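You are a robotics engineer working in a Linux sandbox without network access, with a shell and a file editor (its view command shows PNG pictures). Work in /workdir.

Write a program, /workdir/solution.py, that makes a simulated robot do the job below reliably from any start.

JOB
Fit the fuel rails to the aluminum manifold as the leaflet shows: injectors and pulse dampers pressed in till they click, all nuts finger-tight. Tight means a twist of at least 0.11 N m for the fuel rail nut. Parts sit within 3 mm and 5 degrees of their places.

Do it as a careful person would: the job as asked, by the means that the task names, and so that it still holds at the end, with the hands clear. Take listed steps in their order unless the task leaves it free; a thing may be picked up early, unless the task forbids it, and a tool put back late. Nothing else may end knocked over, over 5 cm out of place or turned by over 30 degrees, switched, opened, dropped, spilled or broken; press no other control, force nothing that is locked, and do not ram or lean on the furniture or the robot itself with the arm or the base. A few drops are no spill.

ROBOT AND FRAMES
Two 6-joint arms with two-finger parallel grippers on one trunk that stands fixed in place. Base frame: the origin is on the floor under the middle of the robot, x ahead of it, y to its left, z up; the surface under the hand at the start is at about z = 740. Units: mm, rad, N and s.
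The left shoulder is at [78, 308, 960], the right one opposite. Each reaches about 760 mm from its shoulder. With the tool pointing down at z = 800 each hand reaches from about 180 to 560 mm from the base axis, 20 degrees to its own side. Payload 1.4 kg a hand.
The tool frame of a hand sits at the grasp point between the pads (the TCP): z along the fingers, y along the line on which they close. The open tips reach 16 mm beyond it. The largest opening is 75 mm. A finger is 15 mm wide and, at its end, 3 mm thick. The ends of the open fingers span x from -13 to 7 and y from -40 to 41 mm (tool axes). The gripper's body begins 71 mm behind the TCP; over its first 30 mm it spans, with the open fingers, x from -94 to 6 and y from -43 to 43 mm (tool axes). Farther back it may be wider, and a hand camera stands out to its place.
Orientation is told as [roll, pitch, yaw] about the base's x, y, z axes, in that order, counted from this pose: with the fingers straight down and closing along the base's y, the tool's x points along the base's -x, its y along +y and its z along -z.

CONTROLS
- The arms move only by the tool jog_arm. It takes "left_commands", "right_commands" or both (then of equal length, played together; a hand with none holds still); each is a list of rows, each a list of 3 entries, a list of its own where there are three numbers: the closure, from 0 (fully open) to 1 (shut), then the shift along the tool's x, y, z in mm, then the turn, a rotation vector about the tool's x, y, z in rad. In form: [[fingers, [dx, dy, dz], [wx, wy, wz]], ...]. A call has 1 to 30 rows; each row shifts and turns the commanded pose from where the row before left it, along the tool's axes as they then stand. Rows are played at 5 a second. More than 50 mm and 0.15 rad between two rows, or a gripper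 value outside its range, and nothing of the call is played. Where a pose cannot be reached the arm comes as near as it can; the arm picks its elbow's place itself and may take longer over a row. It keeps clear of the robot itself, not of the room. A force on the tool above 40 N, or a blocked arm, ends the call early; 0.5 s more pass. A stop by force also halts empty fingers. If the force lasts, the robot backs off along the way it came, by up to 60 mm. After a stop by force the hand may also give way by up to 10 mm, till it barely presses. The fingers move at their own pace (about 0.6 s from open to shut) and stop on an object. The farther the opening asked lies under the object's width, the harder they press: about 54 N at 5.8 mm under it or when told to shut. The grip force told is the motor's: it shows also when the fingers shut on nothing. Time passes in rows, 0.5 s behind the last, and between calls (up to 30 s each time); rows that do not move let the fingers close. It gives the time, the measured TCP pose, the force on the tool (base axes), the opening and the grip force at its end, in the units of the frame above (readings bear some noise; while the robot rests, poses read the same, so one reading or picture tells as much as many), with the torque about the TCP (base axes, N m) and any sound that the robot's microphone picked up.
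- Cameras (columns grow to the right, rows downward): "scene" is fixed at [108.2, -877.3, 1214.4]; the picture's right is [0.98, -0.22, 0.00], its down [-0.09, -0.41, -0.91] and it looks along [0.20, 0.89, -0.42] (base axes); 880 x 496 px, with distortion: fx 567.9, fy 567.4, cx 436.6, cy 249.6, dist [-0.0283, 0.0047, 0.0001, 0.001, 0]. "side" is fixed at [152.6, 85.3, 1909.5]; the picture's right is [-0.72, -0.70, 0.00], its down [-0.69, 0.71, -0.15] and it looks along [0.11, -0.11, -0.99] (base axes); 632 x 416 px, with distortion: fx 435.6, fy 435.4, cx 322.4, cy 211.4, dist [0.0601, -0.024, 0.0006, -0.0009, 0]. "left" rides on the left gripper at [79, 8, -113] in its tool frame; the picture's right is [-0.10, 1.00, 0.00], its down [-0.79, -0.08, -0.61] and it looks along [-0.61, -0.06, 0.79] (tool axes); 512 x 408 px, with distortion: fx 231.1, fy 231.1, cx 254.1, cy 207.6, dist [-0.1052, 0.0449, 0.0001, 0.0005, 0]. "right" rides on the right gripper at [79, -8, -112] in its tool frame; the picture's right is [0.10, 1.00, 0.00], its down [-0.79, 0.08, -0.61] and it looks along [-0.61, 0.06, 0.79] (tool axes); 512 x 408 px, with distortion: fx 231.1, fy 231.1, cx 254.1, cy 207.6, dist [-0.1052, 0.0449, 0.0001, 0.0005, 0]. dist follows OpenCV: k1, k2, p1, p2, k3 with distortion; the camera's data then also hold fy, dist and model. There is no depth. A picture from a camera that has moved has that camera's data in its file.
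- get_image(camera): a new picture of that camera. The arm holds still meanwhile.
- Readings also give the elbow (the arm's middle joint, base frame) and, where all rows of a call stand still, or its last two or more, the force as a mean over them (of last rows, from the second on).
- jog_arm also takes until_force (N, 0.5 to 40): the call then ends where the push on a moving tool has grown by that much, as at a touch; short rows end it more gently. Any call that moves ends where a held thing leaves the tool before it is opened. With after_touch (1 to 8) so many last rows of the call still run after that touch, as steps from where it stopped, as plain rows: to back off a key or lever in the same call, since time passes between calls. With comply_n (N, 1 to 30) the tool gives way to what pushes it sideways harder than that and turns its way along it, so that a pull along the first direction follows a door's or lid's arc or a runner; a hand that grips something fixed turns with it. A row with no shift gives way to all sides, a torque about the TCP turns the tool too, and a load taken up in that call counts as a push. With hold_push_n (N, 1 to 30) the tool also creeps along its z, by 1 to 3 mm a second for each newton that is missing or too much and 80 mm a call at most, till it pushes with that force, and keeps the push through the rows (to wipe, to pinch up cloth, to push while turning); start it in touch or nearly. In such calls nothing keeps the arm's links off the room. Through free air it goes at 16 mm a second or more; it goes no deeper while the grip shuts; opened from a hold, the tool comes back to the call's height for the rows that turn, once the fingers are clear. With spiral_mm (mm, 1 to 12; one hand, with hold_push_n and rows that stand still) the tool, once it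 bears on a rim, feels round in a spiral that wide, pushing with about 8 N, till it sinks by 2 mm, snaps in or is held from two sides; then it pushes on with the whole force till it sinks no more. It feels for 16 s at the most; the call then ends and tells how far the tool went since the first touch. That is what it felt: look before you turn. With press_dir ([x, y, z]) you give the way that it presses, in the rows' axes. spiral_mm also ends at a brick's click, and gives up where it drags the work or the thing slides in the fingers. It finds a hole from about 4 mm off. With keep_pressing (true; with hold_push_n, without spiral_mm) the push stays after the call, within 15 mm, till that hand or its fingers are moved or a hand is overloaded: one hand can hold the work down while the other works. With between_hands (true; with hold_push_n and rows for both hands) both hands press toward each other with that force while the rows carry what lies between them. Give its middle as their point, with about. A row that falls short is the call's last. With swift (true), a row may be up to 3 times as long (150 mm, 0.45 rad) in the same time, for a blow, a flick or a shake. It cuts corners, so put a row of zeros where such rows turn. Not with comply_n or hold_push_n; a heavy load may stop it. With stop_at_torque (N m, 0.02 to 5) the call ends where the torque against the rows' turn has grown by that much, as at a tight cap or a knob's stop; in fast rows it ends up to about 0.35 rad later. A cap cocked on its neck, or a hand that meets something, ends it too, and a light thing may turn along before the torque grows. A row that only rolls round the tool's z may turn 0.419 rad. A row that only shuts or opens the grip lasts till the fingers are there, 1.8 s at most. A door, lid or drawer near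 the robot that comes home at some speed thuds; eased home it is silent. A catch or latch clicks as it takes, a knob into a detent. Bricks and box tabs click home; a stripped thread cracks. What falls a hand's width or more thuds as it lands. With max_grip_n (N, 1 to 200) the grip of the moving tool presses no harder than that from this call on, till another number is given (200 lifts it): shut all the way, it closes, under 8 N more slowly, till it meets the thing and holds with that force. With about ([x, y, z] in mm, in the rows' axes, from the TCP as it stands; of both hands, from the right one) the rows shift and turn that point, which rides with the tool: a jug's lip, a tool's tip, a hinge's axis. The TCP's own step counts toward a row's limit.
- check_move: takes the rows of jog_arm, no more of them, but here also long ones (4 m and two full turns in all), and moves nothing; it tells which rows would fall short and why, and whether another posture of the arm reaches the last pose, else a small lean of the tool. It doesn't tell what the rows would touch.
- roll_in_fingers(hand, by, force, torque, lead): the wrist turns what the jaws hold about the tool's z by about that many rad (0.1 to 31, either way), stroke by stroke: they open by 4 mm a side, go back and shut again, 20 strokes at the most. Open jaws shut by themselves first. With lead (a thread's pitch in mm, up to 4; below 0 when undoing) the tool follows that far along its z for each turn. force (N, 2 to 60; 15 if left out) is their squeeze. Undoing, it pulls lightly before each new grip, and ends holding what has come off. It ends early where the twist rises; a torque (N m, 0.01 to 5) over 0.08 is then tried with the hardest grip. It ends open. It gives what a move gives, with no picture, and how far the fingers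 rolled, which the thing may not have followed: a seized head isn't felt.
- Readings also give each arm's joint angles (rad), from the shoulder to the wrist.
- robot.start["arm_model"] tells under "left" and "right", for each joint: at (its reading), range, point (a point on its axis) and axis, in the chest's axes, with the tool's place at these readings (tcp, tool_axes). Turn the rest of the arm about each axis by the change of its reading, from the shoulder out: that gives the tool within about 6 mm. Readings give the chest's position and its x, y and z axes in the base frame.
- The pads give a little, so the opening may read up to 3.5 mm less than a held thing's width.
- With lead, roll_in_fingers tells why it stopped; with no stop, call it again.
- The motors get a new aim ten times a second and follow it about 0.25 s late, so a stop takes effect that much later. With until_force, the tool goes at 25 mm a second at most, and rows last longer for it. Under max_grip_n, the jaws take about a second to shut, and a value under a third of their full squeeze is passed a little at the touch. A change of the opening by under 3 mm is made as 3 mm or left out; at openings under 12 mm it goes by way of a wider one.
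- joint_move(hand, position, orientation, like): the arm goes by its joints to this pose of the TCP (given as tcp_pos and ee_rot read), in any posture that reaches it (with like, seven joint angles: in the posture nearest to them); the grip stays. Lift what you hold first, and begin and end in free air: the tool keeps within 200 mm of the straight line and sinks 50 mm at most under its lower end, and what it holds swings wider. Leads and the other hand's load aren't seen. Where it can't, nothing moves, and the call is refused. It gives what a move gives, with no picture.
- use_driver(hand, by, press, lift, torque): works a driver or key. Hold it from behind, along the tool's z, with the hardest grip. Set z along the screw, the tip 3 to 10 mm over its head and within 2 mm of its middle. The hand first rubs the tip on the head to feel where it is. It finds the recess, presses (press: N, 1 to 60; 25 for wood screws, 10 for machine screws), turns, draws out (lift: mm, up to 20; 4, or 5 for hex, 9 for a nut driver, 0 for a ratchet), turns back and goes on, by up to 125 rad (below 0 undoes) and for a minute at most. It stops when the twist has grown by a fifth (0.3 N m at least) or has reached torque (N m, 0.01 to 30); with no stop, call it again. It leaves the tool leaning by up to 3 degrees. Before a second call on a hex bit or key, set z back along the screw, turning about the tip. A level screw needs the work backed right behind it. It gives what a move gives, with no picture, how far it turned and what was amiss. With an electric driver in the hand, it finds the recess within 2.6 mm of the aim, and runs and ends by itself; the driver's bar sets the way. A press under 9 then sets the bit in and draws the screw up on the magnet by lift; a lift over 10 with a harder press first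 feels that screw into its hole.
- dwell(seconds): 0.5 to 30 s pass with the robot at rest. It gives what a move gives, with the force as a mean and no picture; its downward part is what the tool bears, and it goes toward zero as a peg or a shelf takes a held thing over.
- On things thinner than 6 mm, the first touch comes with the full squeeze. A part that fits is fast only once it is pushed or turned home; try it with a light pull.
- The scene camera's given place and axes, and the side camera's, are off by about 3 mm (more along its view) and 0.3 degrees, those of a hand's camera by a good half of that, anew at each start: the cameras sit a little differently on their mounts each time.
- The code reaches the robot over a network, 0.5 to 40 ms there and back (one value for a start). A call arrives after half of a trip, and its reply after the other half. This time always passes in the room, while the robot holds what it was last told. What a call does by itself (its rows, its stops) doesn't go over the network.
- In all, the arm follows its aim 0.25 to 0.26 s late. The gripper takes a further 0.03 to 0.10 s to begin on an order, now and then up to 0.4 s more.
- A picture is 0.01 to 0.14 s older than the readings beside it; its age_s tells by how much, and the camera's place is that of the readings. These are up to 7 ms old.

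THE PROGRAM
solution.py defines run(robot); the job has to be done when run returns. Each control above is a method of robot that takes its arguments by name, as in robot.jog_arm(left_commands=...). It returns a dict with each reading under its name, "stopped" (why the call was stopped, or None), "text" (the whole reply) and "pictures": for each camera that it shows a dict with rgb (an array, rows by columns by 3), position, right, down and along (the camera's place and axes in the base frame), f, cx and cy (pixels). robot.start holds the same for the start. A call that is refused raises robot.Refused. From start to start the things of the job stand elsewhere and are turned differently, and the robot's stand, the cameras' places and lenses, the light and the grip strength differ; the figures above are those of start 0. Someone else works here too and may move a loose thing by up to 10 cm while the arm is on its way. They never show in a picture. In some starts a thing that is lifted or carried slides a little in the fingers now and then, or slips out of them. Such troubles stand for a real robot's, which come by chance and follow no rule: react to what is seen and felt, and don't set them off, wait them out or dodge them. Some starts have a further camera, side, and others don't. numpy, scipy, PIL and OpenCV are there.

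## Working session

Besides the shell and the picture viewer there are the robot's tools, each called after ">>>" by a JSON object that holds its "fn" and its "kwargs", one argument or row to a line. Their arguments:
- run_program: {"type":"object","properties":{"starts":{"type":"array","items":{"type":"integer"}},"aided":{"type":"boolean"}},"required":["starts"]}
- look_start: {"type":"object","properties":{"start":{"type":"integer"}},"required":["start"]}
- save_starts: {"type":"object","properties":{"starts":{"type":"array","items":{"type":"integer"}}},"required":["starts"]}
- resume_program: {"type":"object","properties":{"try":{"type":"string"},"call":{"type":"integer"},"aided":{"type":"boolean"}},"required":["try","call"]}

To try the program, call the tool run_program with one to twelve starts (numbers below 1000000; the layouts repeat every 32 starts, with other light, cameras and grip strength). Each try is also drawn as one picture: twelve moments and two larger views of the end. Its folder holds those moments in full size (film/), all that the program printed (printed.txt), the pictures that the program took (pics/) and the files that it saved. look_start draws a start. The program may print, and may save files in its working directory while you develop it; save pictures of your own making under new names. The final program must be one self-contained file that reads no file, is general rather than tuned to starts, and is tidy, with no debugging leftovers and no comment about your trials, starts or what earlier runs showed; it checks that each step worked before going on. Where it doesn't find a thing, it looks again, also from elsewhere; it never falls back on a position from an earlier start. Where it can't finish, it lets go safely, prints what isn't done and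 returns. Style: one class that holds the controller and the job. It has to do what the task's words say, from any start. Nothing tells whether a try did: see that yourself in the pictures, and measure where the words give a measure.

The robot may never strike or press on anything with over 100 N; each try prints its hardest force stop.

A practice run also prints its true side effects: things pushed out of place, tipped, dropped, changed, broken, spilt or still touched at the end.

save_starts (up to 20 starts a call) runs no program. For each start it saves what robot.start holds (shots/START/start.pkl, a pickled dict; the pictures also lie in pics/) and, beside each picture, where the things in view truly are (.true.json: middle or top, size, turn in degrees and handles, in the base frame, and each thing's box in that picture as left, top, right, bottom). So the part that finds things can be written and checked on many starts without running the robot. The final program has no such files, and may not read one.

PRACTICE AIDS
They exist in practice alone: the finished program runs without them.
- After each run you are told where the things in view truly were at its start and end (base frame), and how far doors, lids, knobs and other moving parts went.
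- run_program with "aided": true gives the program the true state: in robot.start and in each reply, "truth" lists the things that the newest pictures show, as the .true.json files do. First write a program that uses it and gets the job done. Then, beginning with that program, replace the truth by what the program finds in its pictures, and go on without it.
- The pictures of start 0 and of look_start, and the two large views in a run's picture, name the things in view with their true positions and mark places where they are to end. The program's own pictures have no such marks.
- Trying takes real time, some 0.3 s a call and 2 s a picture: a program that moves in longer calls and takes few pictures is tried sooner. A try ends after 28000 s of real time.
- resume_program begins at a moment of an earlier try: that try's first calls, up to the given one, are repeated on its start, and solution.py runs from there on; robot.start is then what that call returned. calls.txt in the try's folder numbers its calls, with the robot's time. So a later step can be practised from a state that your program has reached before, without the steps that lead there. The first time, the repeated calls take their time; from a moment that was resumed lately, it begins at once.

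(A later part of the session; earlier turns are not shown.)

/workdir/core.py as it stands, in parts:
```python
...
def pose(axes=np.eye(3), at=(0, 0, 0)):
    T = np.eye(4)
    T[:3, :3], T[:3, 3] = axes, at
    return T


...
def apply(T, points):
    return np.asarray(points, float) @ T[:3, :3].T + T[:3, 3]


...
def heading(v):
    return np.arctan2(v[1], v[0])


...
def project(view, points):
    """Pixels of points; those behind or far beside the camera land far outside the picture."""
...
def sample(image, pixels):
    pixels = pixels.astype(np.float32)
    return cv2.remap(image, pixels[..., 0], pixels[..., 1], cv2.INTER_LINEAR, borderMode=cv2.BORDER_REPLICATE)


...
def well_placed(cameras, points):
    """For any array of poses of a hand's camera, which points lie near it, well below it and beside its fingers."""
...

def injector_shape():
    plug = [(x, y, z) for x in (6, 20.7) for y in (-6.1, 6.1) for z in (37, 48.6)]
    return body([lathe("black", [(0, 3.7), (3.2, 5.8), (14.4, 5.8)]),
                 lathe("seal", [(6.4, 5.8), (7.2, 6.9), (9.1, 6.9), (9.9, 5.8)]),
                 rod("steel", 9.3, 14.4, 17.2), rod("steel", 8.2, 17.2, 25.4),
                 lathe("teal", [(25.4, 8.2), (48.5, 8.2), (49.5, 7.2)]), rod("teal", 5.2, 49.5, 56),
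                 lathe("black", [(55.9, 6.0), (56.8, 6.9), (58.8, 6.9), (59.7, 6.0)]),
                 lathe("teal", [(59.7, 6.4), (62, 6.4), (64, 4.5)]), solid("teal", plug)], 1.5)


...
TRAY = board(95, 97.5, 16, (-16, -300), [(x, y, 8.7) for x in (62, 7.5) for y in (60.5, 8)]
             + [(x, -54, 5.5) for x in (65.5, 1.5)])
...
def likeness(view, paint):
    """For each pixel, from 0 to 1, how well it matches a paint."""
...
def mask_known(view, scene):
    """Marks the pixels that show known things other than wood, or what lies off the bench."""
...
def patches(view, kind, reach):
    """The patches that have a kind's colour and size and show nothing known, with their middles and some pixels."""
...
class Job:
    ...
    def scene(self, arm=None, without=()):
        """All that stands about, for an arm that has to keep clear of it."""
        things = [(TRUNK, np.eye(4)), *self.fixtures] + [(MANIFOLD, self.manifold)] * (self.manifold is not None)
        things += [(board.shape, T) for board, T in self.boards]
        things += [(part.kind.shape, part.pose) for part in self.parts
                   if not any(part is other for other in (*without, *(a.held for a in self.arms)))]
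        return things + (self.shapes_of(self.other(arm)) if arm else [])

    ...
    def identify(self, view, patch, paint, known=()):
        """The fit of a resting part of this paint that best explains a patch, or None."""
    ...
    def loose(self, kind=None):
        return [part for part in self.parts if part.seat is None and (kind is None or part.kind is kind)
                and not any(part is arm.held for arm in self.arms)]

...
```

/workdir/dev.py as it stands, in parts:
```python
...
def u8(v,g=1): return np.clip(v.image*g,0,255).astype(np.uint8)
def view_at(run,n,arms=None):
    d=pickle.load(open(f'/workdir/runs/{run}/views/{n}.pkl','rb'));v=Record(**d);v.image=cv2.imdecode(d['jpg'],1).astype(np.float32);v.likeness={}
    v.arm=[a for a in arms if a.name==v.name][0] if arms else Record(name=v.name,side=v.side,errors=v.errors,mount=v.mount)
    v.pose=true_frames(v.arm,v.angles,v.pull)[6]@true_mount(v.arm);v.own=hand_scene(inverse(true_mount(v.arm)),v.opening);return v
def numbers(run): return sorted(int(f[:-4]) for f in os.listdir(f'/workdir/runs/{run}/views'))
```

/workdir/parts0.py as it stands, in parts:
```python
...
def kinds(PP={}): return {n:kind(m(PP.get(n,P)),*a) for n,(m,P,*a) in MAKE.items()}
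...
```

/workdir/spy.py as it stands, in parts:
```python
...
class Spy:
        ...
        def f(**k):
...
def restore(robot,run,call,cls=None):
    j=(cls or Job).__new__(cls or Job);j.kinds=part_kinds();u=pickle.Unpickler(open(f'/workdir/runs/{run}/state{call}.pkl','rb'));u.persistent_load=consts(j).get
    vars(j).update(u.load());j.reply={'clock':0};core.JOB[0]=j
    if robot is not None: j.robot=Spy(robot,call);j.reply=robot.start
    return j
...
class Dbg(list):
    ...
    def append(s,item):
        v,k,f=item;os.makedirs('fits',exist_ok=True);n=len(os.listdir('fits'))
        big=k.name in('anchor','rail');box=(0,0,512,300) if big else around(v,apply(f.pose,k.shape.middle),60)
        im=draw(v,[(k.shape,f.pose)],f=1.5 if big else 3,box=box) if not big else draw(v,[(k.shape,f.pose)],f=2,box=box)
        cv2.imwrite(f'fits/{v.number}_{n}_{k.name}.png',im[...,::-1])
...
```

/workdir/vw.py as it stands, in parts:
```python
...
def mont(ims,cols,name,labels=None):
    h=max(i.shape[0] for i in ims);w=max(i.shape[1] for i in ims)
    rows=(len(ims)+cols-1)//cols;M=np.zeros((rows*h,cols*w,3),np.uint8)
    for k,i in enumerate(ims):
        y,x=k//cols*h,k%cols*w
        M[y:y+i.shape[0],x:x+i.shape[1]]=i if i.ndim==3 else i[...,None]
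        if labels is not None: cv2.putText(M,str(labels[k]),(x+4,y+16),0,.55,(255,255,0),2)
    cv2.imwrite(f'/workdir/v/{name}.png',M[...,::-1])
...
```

```bash
cd /workdir; cat > /tmp/t.py <<'EOF'
import sys;sys.path.insert(0,'/workdir')
from spy import *
ims=[]
for s,c in ((13,100),(0,0),(3,98),(27,0)):
    r=f'032_start{s}';c=c or min(int(f[5:-4]) for f in os.listdir(f'runs/{r}') if f.startswith('state'))
    j=restore(None,r,c);T=[T for b,T in j.boards if b is TRAY][0]
    V=[view_at(r,n,j.arms) for n in numbers(r) if n<=c]
    v=max(V,key=lambda v:well_placed(v.pose,apply(T,TRAY.shape.points[::9])).sum())
    xs=np.arange(130,-130,-.6);g=np.stack([*np.meshgrid(xs,xs,indexing='ij'),np.full((len(xs),)*2,16.)],-1)
    im=sample(v.image,project(v,apply(T,g))).clip(0,255).astype(np.uint8).copy()
    for x,y,rr in TRAY.holes: cv2.circle(im,(int((130-y)/.6),int((130-x)/.6)),int(rr/.6),(255,255,0))
    cv2.rectangle(im,(int((130-97.5)/.6),int(35/.6)),(int(227.5/.6),int(225/.6)),(255,255,0));ims.append(im)
mont(ims,4,'a',['13','0','3','27'])
EOF
python /tmp/t.py
```

```text
(no output)
```

View /workdir/v/a.png

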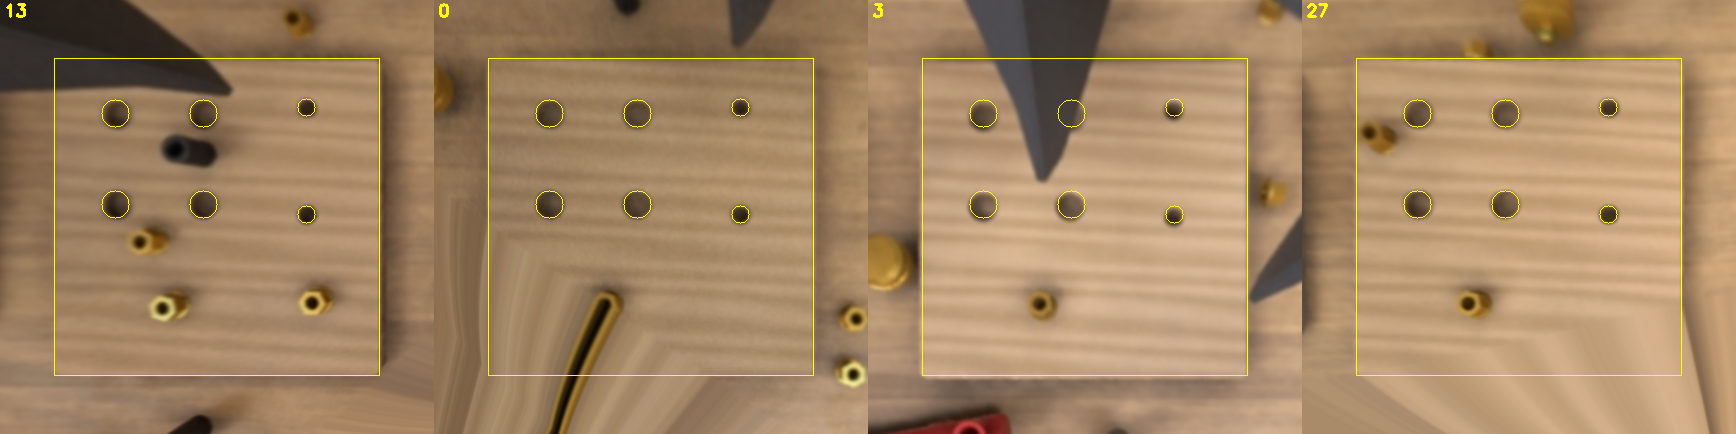

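```bash
cd /workdir; cat > /tmp/t.py <<'EOF'
import sys;sys.path.insert(0,'/workdir')
from spy import *
ims=[];L=[]
for s,n in ((3,222),(3,352),(3,391),(5,376),(13,297)):
    r=f'032_start{s}';c=min(int(f[5:-4]) for f in os.listdir(f'runs/{r}') if f.startswith('state'))
    j=restore(None,r,c);v=view_at(r,n,j.arms);k=j.kinds['injector']
    mask_known(v,j.scene(without=j.loose()))
    P=patches(v,k,380);print(s,n,v.wood,[(p.middle.round(),round(p.area)) for p in P])
    im=u8(v).copy();im[...,1]=np.maximum(im[...,1],255*(likeness(v,'teal')>.5));im[v.known]//=2
    ims.append(im[:300,100:420]);L.append(f'{s}:{n}')
    for p in sorted(P,key=lambda p:-p.scale)[:1]:
        t=time.time();f=j.identify(v,p,'teal')
        if f: print('  ',round(time.time()-t,1),[(round(heading(g.pose[:3,2]),2),round(g.pose[2,1]),round(g.score,2),round(g.merit,2),round(g.misfit,2)) for g in [f]+f.rivals])
mont(ims,5,'a',L)
EOF
python /tmp/t.py | sed 's/np.float64//g'
```

```text
3 222 [5.12 4.99 4.78] [(array([249., 177.]), 635)]
   0.1 [((0.52), -1, (0.2), (0.19), (2.25)), ((-2.43), 1, (0.6), (0.59), (2.36)), ((1.97), 1, (0.13), (0.11), (2.41)), ((-1.37), -1, (0.07), (0.06), (2.43))]
3 352 [4.98 4.87 4.66] [(array([253., 161.]), 666)]
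   0.1 [((0.55), -1, (0.22), (0.2), (2.43)), ((-2.42), 1, (0.61), (0.61), (2.44)), ((1.96), 1, (0.11), (0.1), (2.51)), ((-1.48), -1, (0.1), (0.09), (2.56))]
3 391 [5.01 4.81 4.57] [(array([255., 174.]), 550)]
   0.1 [((1.19), 1, (0.53), (0.46), (1.71)), ((2.27), -1, (0.1), (0.08), (1.87)), ((-0.57), 1, (0.18), (0.16), (1.89)), ((-2.07), -1, (0.19), (0.16), (1.91))]
5 376 [5.13 4.92 4.63] [(array([258., 161.]), 589)]
   0.2 [((1.21), 1, (0.66), (0.6), (2.02)), ((-0.9), 1, (0.13), (0.11), (2.1)), ((-2.03), -1, (0.18), (0.15), (2.15)), ((2.03), -1, (0.15), (0.13), (2.17))]
13 297 [5.26 5.01 4.7 ] [(array([256., 164.]), 963)]
   0.2 [((0.01), 0, (0.05), (0.04), (1.41)), ((-0.1), 0, (0.06), (0.04), (1.46)), ((-2.34), -1, (0.03), (0.03), (1.92)), ((-0.34), -1, (0.05), (0.05), (1.95)), ((2.37), 1, (0.03), (0.02), (2.01)), ((0.7), 1, (0.05), (0.05), (2.03))]
```

View /workdir/v/a.png

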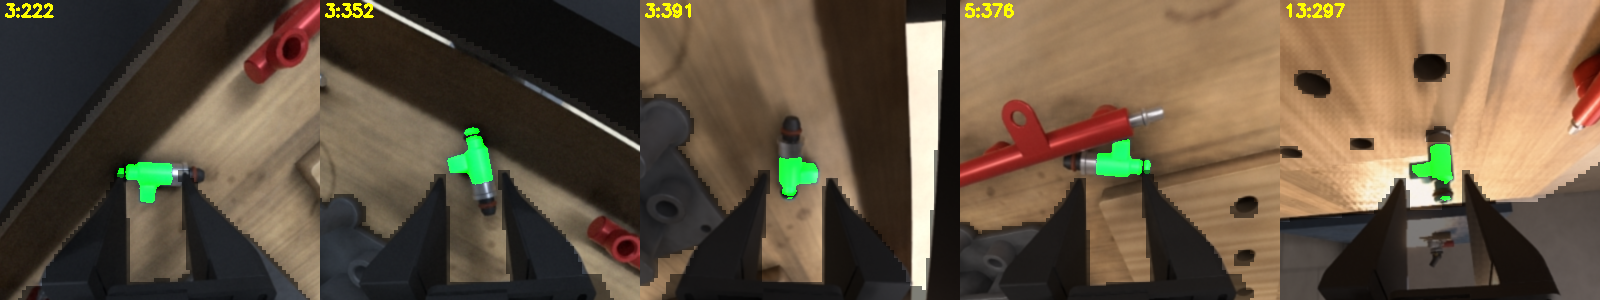

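```bash
cd /workdir && wc -l src/*.py
```

```text
   197 src/a_geometry.py
   199 src/b_arm.py
   173 src/c_vision.py
   201 src/d_parts.py
   244 src/e_finder.py
   162 src/f_plan.py
   579 src/g_job.py
   498 src/h_hand.py
    27 src/z_dev.py
  2280 total
```

```bash
cd /workdir && cat src/h_hand.py
```

```text
    # ----- Handling -----

    def stations(self, part):
        """The sites where a part can be set down to be taken anew."""
        kind, scene = part.kind, self.scene(without=[part])
        cells = np.array([(x, y, BENCH + 10.0) for x in range(230, 620, 15) for y in range(-540, 541, 15)])
        room = clearance(cells, scene, 90) - kind.shape.radius
        out = np.linalg.norm(cells[:, None, :2] - [shoulder(side)[:2] for side in SIDES.values()], axis=2)
        merit = np.minimum(room, 45) / 15 - np.abs(out.min(1) - 350) / 80 + 1.5 * (out.max(1) < 560)
        merit = np.where(room > 16, merit, -np.inf)
        sites = []
        for _ in range(3 if kind.name == "rail" else 9):
            if np.isinf(merit.max()):
                break
            spot = cells[merit.argmax()]
            merit[np.linalg.norm(cells - spot, axis=1) < 75] = -np.inf
            for rest, toll in zip(kind.rests, kind.tolls):
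                T = resting(kind, rest, BENCH)
                T = shift(*-apply(T, kind.shape.middle)[:2], 0) @ T
                sites += [site(shift(*spot[:2], 0) @ yaw @ T, toll=toll)
                          for yaw in SPINS[:1 if kind.round and abs(rest[2]) > 0.9 else None:2]]
        for T in self.sockets(kind) if kind.name == "injector" else ():
            if clearance(apply(T, [(0, 0, 30)]), scene, 30)[0] > 10:
                sites += [site(T @ yaw, COLLAR, 1.0, RACK) for yaw in SPINS[::2]]
        return sites

    def depth_of(self, part):
        """How far a loose part has to be lifted to be out of the hole that it stands in."""
        point = apply(part.pose, part.kind.shape.corners)
        point = point[point[:, 2].argmin()]
        return max(max(self.levels_at(point, 0)) - point[2], 0.0)

    def plan(self, part, seat, arm=None, makeshift=False):
        """The cost and the holds that bring a part to a seat, from where it lies or from the hand of an arm."""
        sites = [site(part.pose, self.depth_of(part), shunned=part.shunned),
                 site(self.manifold @ seat.place, seat.depth, anchor=seat, shunned=seat.shunned)]
        scene, more, held = self.scene(without=[part]), [], None
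        if arm:
            held = int(arm is self.arms[1])
            more = [Record(tools=[arm.grasp], widths=[arm.opening], demerits=[0.0], plays=[min(PLAY, WIDEST - arm.opening)])]
        elif makeshift:
            more = makeshift_grasps(self.arms, part, sites[0].depth, scene, self.random)
        cost, holds = plan_moves(self.arms, part.kind, sites, scene, more, held)
        if cost > (5 if arm else 9):
            cost, holds = plan_moves(self.arms, part.kind, sites + self.stations(part), scene, more, held)
        return cost, holds

    def confirm(self, part, view):
        """Refines a resting part's pose from a near picture; gives the small move that it made, or None."""
        kind, scene = part.kind, self.scene(without=[part])
        found = fit([view], kind.shape, part.pose, resting_prior(part.pose), scene, (10, 7, 5, 3, 2, 2), most=300)
        spots = apply(found.pose, kind.spots)
        spots = spots[shown(view, spots, scene)]
        merit = found.score * showing(view, kind.paint, project(view, spots[None])).mean() if len(spots) > 8 else 0
        old, new = apply(part.pose, kind.shape.middle), apply(found.pose, kind.shape.middle)
        log("   confirm", kind.name, round(merit, 2), new - old)
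        DEBUG.append((view, kind, found))
        if merit < 0.4:
            return None
        twist = swing(part.pose[:3, 2], found.pose[:3, 2]) if kind.round else found.pose @ inverse(part.pose)
        yaw = 0 if kind.round and abs(part.pose[2, 2]) > 0.9 else turn_of(twist)[2]
        move = shift(new - old) @ turn(yaw * Z, old)
        part.pose = move @ part.pose
        return move

    def measure_grasp(self, arm, view, doubt=1.0):
        """Finds how the held part sits in the fingers; gives whether it is seen there."""
        kind, tool = arm.held.kind, view.pose @ inverse(true_mount(arm))
        T = tool @ inverse(arm.grasp)
        spread = np.array([2.5 * doubt, 0.7, 2.5 * doubt, 0.03, 0.1 * doubt, 0.03])
        prior = stiffness(spread[:3], spread[3:], tool[:3, :3])
        own = T[:3, 2] if kind.name == "injector" else T[:3, 0] * (kind.name == "rail")
        turns = np.linalg.inv(prior[3:, 3:]) + np.outer(own, own) * (0.1 * doubt) ** 2
        prior[3:, 3:] = np.linalg.inv(turns)
        prior, best = pivoted(prior, tool[:3, 3] - T[:3, 3]), None
        for attempt in range(8):
            step = self.random.normal(0, 1.5 * spread) * (attempt > 0)
            guess = tool @ shift(step[:3]) @ turn(step[3:]) @ inverse(arm.grasp)
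            found = fit([view], kind.shape, guess, prior, self.scene(), (8, 5, 3, 2, 2), mean=T, most=300)
            best = found if best is None or found.score > best.score else best
            if best.score > 0.55:
                break
        change = inverse(arm.grasp) @ inverse(best.pose) @ tool
        log("   grasp", attempt, round(best.score, 2), round(best.count), change[:3, 3], turn_of(change) * 57)
        DEBUG.append((view, kind, best))
        if best.score > 0.3:
            arm.grasp = inverse(best.pose) @ tool
        return best.score > 0.3

    def take(self, part, hold):
        """Picks a part up as planned."""
        arm, target = hold.arm, hold.pose @ hold.grasp
        part.shunned.append((arm, target))
        arm.closure = 1 - (hold.width + hold.play) / WIDEST
        self.go(arm, readings_for(arm, target @ shift(0, 0, -STAND_OFF)))
        view = self.look(arm)
        if shown(view, apply(part.pose, part.kind.spots), self.scene(without=[part])).mean() > 0.2:
            move = self.confirm(part, view)
            if move is None:
                self.doubt(part, view)
                raise Mishap("the part isn't where it was")
            target = move @ target
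        arm.way_out = lambda: self.let_go(hold)
        self.glide(arm, target @ shift(0, 0, -0.8 * STAND_OFF), target @ shift(0, 0, -16))
        self.settle(arm, target, -8 * target[:3, 2], 1.1)
        miss = (inverse(target) @ self.tool(arm))[:3, 3]
        self.grip(arm, 0, max_grip_n=200)
        log("   shut", round(arm.opening, 1), round(hold.width, 1), miss)
        if not -5 < arm.opening - hold.width < 2.5:
            part.worth = 0.1
            raise Mishap("the fingers didn't meet the part as they should")
        arm.held, arm.grasp, arm.way_out = part, hold.grasp @ shift(miss[0], 0, miss[2]), None
        arm.source, arm.taken_at = hold, self.tool(arm)
        self.glide(arm, shift(0, 0, hold.site.depth + HOVER) @ self.tool(arm))
        self.measure_grasp(arm, self.look(arm))

    def doubt(self, part, view):
        """Lets a picture show a listed part anew; if it doesn't, the part has to be looked for."""
        part.worth = 0.1
        self.notice(view)
        if part.worth <= 0.1 and any(part is other for other in self.parts) and not self.inspect(part):
            self.leads.append(apply(part.pose, part.kind.shape.middle))

    def let_go(self, hold):
        """Opens the fingers and draws them back."""
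        arm, tool = hold.arm, self.tool(hold.arm)
        if arm.held:
            arm.held.pose, arm.held = tool @ inverse(arm.grasp), None
        arm.way_out = None
        self.grip(arm, hold.width + hold.play)
        self.glide(arm, tool @ shift(0, 0, -STAND_OFF))

    def put_back(self, arm):
        """Returns the held part to where it was taken."""
        part, hold = arm.held, arm.source
        self.go(arm, readings_for(arm, shift(0, 0, hold.site.depth + HOVER) @ arm.taken_at))
        self.settle(arm, shift(0, 0, hold.site.depth + 3) @ arm.taken_at, 6 * Z)
        self.glide(arm, arm.taken_at, speed=0.15)
        self.let_go(hold)
        self.doubt(part, self.look(arm))

    def lose(self, arm):
        """Notes that the held part has fallen, and where to look for it."""
        self.leads.append(apply(self.tool(arm) @ inverse(arm.grasp), arm.held.kind.shape.middle))
        self.forget(arm.held)
        arm.held = None

    def anchor_seen(self, view, anchor):
        """How the picture shows the manifold or the board that a site belongs to moved from its listed pose."""
        if anchor is None:
            return np.eye(4)
        shape, T = next(((board.shape, T) for board, T in self.boards if board is anchor), (MANIFOLD, self.manifold))
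        scene = [thing for thing in self.scene() if thing[0] is not shape] + self.loads()
        prior = stiffness([4, 4, 2], 0.01 if shape is MANIFOLD else 0.003)
        found = fit([view], shape, T, prior, scene, (8, 5, 3, 2, 2), most=900)
        if found.score < 0.45 and shape is MANIFOLD:
            wider = fit([view], shape, T, stiffness([15, 15, 2], [0.01, 0.01, 0.06]), scene, (24, 16, 10, 6, 4, 3, 2, 2))
            found = max(found, wider, key=lambda found: found.score)
        move = found.pose @ inverse(T)
        log("   anchor", round(found.score, 2), round(found.count), difference(found.pose, T) * [1, 1, 1, 57, 57, 57])
        DEBUG.append((view, Record(shape=shape, name="anchor"), found))
        if shape is not MANIFOLD:
            return move if found.score > 0.22 else np.eye(4)
        if found.score < 0.35 and found.count > 25:
            self.astray = True
            raise Mishap("the manifold isn't where it was")
        if found.score > 0.45 and np.linalg.norm(difference(found.pose, T) * [1, 1, 0, 0, 0, 120]) > 6:
            self.move_manifold(found.pose)
            raise Mishap("the manifold has moved")
        return move if found.score >= 0.35 else np.eye(4)

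    def sight(self, hold):
        """Measures the held part and its site in one picture; gives the pose that the part is to take."""
        arm = hold.arm
        view = self.look(arm)
        move = self.anchor_seen(view, hold.site.anchor)
        if not (self.measure_grasp(arm, view) or self.measure_grasp(arm, view, 2.5)):
            arm.unsure += 1
            raise Mishap("the part isn't seen in the fingers")
        return move @ hold.pose

    def offset(self, arm, place):
        """How far the held part's foot stands from a place."""
        return (self.tool(arm) @ inverse(arm.grasp) - place)[:3, 3]

    def rise(self, arm, place, height):
        """Lifts the hand straight up till its part would be so high over a place."""
        self.glide(arm, shift(0, 0, max(height - self.offset(arm, place)[2], 1)) @ self.tool(arm))

    def hover(self, hold):
        """Carries the held part to just above its site, and gives the pose that it is to take there."""
        arm, height = hold.arm, hold.site.depth + HOVER
        self.go(arm, readings_for(arm, shift(0, 0, height) @ hold.pose @ arm.grasp))
        place = self.sight(hold)
        arm.way_out = lambda: self.rise(arm, place, height)
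        return place

    def lower(self, hold, place):
        """Feels the held part into the mouth of its site, here and there, and lets it down."""
        arm, depth = hold.arm, hold.site.depth
        foot = inverse(arm.grasp)[:3, 3]
        ahead = unit((place[:3, 3] - (place @ arm.grasp @ arm.mount)[:3, 3]) * [1, 1, 0])
        for along, across in PECKS if depth else ():
            aim = shift(along * ahead + across * np.cross(Z, ahead)) @ place @ arm.grasp
            aim = self.settle(arm, shift(0, 0, depth + 3) @ aim, 6 * Z, 0.7, foot) @ aim
            self.glide(arm, shift(0, 0, depth - 8) @ aim, speed=0.1)
            if self.offset(arm, place)[2] > depth - 5.5:
                self.bear(arm, [shift(0, 0, depth - 3) @ aim] * 4, np.outer([4, 5, 6, 6], -Z), foot)
            off = self.offset(arm, place)
            log("   feel", along, across, off - depth * Z, arm.force)
            if off[2] < depth - 5 and np.hypot(*off[:2]) < 5:
                break
            self.rise(arm, place, depth + 7)
        else:
            if depth:
                raise Mishap("the part doesn't go in")
        here = self.tool(arm) if depth else place @ arm.grasp
        self.glide(arm, shift(0, 0, (place @ arm.grasp)[2, 3] - here[2, 3] - 1.5) @ here, speed=0.15)
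        log("   down", difference(self.tool(arm) @ inverse(arm.grasp), place) * [1, 1, 1, 57, 57, 57], arm.force)

    def press(self, arm, most):
        """Pushes the held part down, harder and harder till it clicks, and eases off."""
        here, foot, clicks = self.tool(arm), inverse(arm.grasp)[:3, 3], self.clicks
        for low in np.arange(0, most, 8.0):
            self.bear(arm, [here] * 4, np.outer(low + np.array([3, 6, 8, 8]), -Z), foot)
            log("   press", low + 8, difference(self.tool(arm), here) * [1, 1, 1, 57, 57, 57], arm.force)
            if self.clicks > clicks:
                break
        self.bear(arm, [here] * 4, np.outer([0.6 * low, 0.3 * low, 1, 1], -Z), foot)

    def holds_fast(self, arm):
        """Whether the held part withstands a light pull."""
        here, foot = self.tool(arm), inverse(arm.grasp)[:3, 3]
        self.bear(arm, [here] * 5, np.outer([2, 4, 6, 6, 6], Z), foot)
        risen = (self.tool(arm) - here)[2, 3]
        self.glide(arm, here, speed=0.15)
        log("   pull", risen)
        return risen < 4.5

    def push_home(self, hold, place):
        """Presses an injector or a damper in till it clicks."""
        arm, clicks = hold.arm, self.clicks
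        self.lower(hold, place)
        if self.clicks == clicks:
            try:
                self.press(arm, 32)
            except Mishap:
                if not arm.held:
                    raise
        if self.clicks == clicks and not (self.offset(arm, place)[2] < 3 and self.holds_fast(arm)):
            raise Mishap("the part doesn't click")

    def slip_on(self, hold, place):
        """Lets a spacer or a rail down its studs till it stands."""
        arm = hold.arm
        self.lower(hold, place)
        if arm.held.kind.name == "rail" or self.offset(arm, place)[2] > 3:
            self.press(arm, 16 if arm.held.kind.name == "rail" else 8)
        if arm.held.kind.name == "rail":
            place, cups = self.sight(hold), [(-90, 0, 0), (90, 0, 0)]
            gaps = apply(self.tool(arm) @ inverse(arm.grasp), cups) - apply(place, cups)
            log("   cups", *gaps)
            if np.linalg.norm(gaps, axis=1).max() > 4.5:
                raise Mishap("the rail doesn't sit on the injectors")
        elif self.offset(arm, place)[2] > 4:
            raise Mishap("the spacer doesn't go down")

    def start_nut(self, hold, place):
        """Sets a nut on the tip of its stud and lets it find the middle."""
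        arm = hold.arm
        foot, target = inverse(arm.grasp)[:3, 3], place @ arm.grasp
        for _ in range(6):
            aim = self.settle(arm, shift(0, 0, 4) @ target, 6 * Z, 0.7, foot) @ target
            self.glide(arm, shift(0, 0, -2) @ aim, speed=0.1)
            self.bear(arm, [aim] * 3, np.outer([3, 4, 4], -Z), foot)
            off = self.offset(arm, place)
            log("   on stud", off, arm.force)
            if np.hypot(*off[:2]) < 1.5 and abs(off[2]) < 3.5:
                return
            self.rise(arm, place, 8)
        raise Mishap("the nut doesn't come to rest on its stud")

    def install(self, hold):
        """Puts the held part into its seat."""
        arm, part, seat = hold.arm, hold.arm.held, hold.site.anchor
        seat.shunned.append((arm, hold.pose @ arm.grasp))
        insert = {"spacer": self.slip_on, "rail": self.slip_on, "nut": self.start_nut}.get(part.kind.name, self.push_home)
        insert(hold, self.hover(hold))
        part.pose, part.seat, seat.part, arm.held = self.manifold @ seat.place, seat, part, None
        seat.done, seat.shunned = part.kind.name != "nut", []
        self.let_go(hold)

    def leave(self, hold):
        """Sets the held part down at a station."""
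        part, place = hold.arm.held, self.hover(hold)
        self.lower(hold, place)
        self.let_go(hold)
        part.pose, part.shunned = place, []

    # ----- Tightening -----

    def stroke_of(self, arm, place, grasp, scene):
        """The widest turn of the hand about a nut's axis: the heading that it starts from, its width and its strain."""
        yaws = np.radians(np.arange(0, 360, 5))
        angles = readings_for(arm, np.array([shift(0, 0, up) @ place for up in (0, 25)])[:, None] @ spin(2, yaws) @ grasp)
        free = (slack(arm, angles) > 0.035).all(0) & (angles[0, :, 2] > -1.05)
        if free.any():
            free[free] = room_for(arm, angles[0, free], scene, NUT_GAP, horizon=4) > 1
        runs = [list(rows) for able, rows in itertools.groupby(range(144), lambda k: free[k % 72]) if able]
        rows = np.array(max(runs, key=len, default=[0]))
        steps = min(len(rows) - 1, 36)
        steps -= steps % 12 if steps >= 12 else 0
        strains = np.convolve(np.nan_to_num(strain(arm, angles[0, rows % 72])), np.ones(steps + 1) / (steps + 1), "valid")
        return np.radians(5 * rows[strains.argmin() + steps]), np.radians(5 * steps), strains.min()

    def plan_strokes(self, seat):
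        """The best way to turn the nut of a seat."""
        place = self.manifold @ shift(*seat.place[:2, 3], TAB_TOP)
        scene, ways = self.scene(without=[seat.part]), []
        for arm, grasp in itertools.product(self.arms, TURNING_GRASPS):
            start, width, demerit = self.stroke_of(arm, place, grasp, scene)
            demerit += 0.5 * np.arccos(-grasp[2, 2]) + sum(np.exp(-((grasp - T)[:3, :3] ** 2).sum() / 0.05)
                                                           for other, T in seat.shunned if other is arm)
            if width > 0.6:
                ways.append((demerit + 3 / width, Record(arm=arm, grasp=grasp, start=start, width=width)))
        if not ways:
            raise Mishap("no hand can turn the nut")
        return min(ways, key=lambda way: way[0])[1]

    def sight_nut(self, arm, seat):
        """The pose of a nut on its stud as the hand's camera sees it, in the manifold's axes' heading."""
        nut, view = seat.part, self.look(arm)
        move = self.anchor_seen(view, seat)
        scene, fits = self.scene(without=[nut]), []
        for height in np.linspace(TAB_TOP, seat.place[2, 3], 4):
            T = move @ self.manifold @ shift(*seat.place[:2, 3], height)
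            fits.append(fit([view], ROUND_NUT, T, stiffness([0.8, 0.8, 3], 0.01), scene, (4, 3, 2, 2), most=200))
        found = max(fits, key=lambda found: found.score)
        spots = apply(found.pose, nut.kind.spots)
        spots = spots[shown(view, spots, scene)]
        brass = showing(view, "brass", project(view, spots[None])).mean() if len(spots) > 8 else 1.0
        height = apply(inverse(move @ self.manifold), found.pose[:3, 3])[2]
        log("   nut", round(found.score, 2), round(brass, 2), round(height - TAB_TOP, 1))
        DEBUG.append((view, Record(shape=ROUND_NUT, name="nut"), found))
        if brass < 0.3:
            self.forget(nut)
            self.leads.append(nut.pose[:3, 3])
            seat.part, seat.shunned = None, []
            raise Mishap("the nut isn't on its stud")
        nut.pose = self.manifold @ shift(*seat.place[:2, 3], np.clip(height, TAB_TOP, seat.place[2, 3]))
        return move @ nut.pose

    def tighten(self, seat):
        """Runs a nut down its stud, stroke by stroke, till it is so tight that the fingers ride up its corners."""
        way = self.plan_strokes(seat)
        arm, end, firm = way.arm, way.start - way.width, 0
        log("STROKES", arm.name, np.degrees([way.start, way.width, np.arcsin(way.grasp[2, 0])]))
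        seat.shunned.append((arm, way.grasp))
        place, turned = seat.part.pose, np.inf

        def at(yaw, up=0.0):
            return shift(0, 0, up) @ place @ spin(2, yaw) @ way.grasp

        def back_off():
            self.grip(arm, NUT_GAP, max_grip_n=200)
            self.glide(arm, shift(0, 0, 22) @ self.tool(arm))

        arm.closure = 1 - NUT_GAP / WIDEST
        self.go(arm, readings_for(arm, at(way.start, 22)))
        arm.way_out = back_off
        for stroke in range(int(70 / max(way.width, 1.0))):
            if turned > 8:
                place, turned = self.sight_nut(arm, seat), 0.0
            left = (seat.part.pose[2, 3] - BENCH - TAB_TOP) - turned * PITCH / (2 * np.pi)
            miss = (at(way.start) - self.tool(arm))[:3, 3]
            if np.linalg.norm(miss) > 1.8:
                self.settle(arm, at(way.start), 4 * Z, 1.2)
            self.grip(arm, 0, max_grip_n=NUT_GRIP)
            if not 10 < arm.opening < 15.8:
                raise Mishap("the fingers didn't meet the nut as they should")
            openings, drop = [arm.opening], min(way.width * PITCH / (2 * np.pi), max(left, 0))
            yaws = np.linspace(way.start, end, int(np.ceil(way.width / 0.36)) + 1)
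            for leg in [yaws[1:]] if left > 1.3 else yaws[1:, None]:
                self.glide(arm, *[at(yaw, -drop * (way.start - yaw) / way.width) for yaw in leg], speed=0.8,
                           push=3.0 * (left > 6.5))
                openings.append(arm.opening)
                if left <= 1.3 and arm.opening > min(openings) + 0.55:
                    firm += 1
                    break
            log("   stroke", stroke, round(left, 1), miss, np.array(openings), arm.moment[2])
            if firm == 2:
                break
            self.grip(arm, NUT_GAP)
            place, turned = shift(0, 0, -drop) @ place, turned + way.width
            self.glide(arm, *[at(yaw) for yaw in yaws[yaws > leg[-1]][::-1]], speed=1.0)
            self.learn_lag(arm, readings_for(arm, at(way.start - 0.2)))
        arm.way_out = None
        back_off()
        self.sight_nut(arm, seat)
        if firm < 2 or seat.part.pose[2, 3] - BENCH - TAB_TOP > 2:
            raise Mishap("the nut isn't tight")
        seat.done = True

    # ----- The steps of the leaflet -----

    def fetch(self, kind, seat):
        """Picks up the part that is best brought to a seat."""
        if self.leads or not self.loose(kind):
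            self.search(kind)
        for part in self.loose(kind):
            if part.worth < (0.45 if kind.paint == "brass" else 0.15) and not part.seen_from.any():
                self.inspect(part)
        for makeshift in (False, True, True):
            plans = [(self.plan(part, seat, makeshift=makeshift), part) for part in self.loose(kind)]
            plans = [(cost + 3 * len(part.shunned), holds, part) for (cost, holds), part in plans if holds]
            if plans:
                cost, holds, part = min(plans, key=lambda plan: plan[0])
                log("PLAN", kind.name, np.array([plan[0] for plan in plans]), " | ".join(map(tell, holds)))
                if len(part.shunned) >= 4:
                    self.forget(part)
                    raise Mishap("the part can't be picked up")
                holds[0].arm.unsure = 0
                return self.take(part, holds[0])
        for part in self.loose(kind):
            self.inspect(part)
        self.search(kind)
        raise Mishap("no part is within reach")

    def deliver(self, arm, seat):
        """Brings the held part to its seat, or to the next station on its way there."""
        cost, holds = self.plan(arm.held, seat, arm)
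        log("PLAN", round(cost, 1), " | ".join(map(tell, holds)))
        if not holds or arm.unsure > 1:
            self.put_back(arm)
        elif len(holds) == 1:
            self.install(holds[0])
        else:
            self.leave(holds[0])

    def fill(self, kind, seat):
        """Works at a seat till it is done, going on from wherever a mishap leaves things."""
        for _ in range(24):
            if self.reply["clock"] > PATIENCE:
                raise Mishap("time is up")
            arm = next((arm for arm in self.arms if arm.held), None)
            if self.astray:
                self.astray = not self.attempt(self.seek_manifold)
            elif arm:
                self.attempt(self.deliver, arm, seat)
            elif seat.part:
                self.attempt(self.tighten, seat)
            else:
                self.attempt(self.fetch, kind, seat)
            if seat.done:
                log("DONE", kind.name)
                return
        raise Mishap(self.trouble)

    def get_bearings(self):
        """Finds the manifold, learns the arms' errors by it, and finds all else on the bench."""
        views = self.fixed_views(fresh=False)
        for arm in self.arms:
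            self.fit_mount(arm)
        if not self.find_manifold(views):
            self.seek_manifold()
        self.fixtures = [(wedge(420), self.manifold @ shift(140, 0, 0))]
        for arm in self.arms:
            self.attempt(self.park, arm)
        for arm in self.arms:
            views += self.calibrate(arm)[::2]
            self.attempt(self.park, arm)
            if len(arm.sightings) < 4:
                raise Mishap("the manifold isn't seen from the hands")
        self.find_leaflet(views)
        self.survey()

    def assemble(self):
        self.get_bearings()
        HOOK[0](self, "bearings")
        for name, row in self.seats.items():
            for seat in row:
                self.fill(self.kinds[name], seat)
            HOOK[0](self, name)

    def run(self):
        """Does the job as far as it can be done, and ends with the hands empty and clear."""
        if not self.attempt(self.assemble):
            left = {name: sum(not seat.done for seat in row) for name, row in self.seats.items()}
            print(f"Not done ({self.trouble}):", ", ".join(f"{count} x {name}" for name, count in left.items() if count))
        for arm in self.arms:
            if arm.held:
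                self.attempt(self.put_back, arm)
            self.attempt(self.park, arm)


def run(robot):
    Job(robot).run()
```

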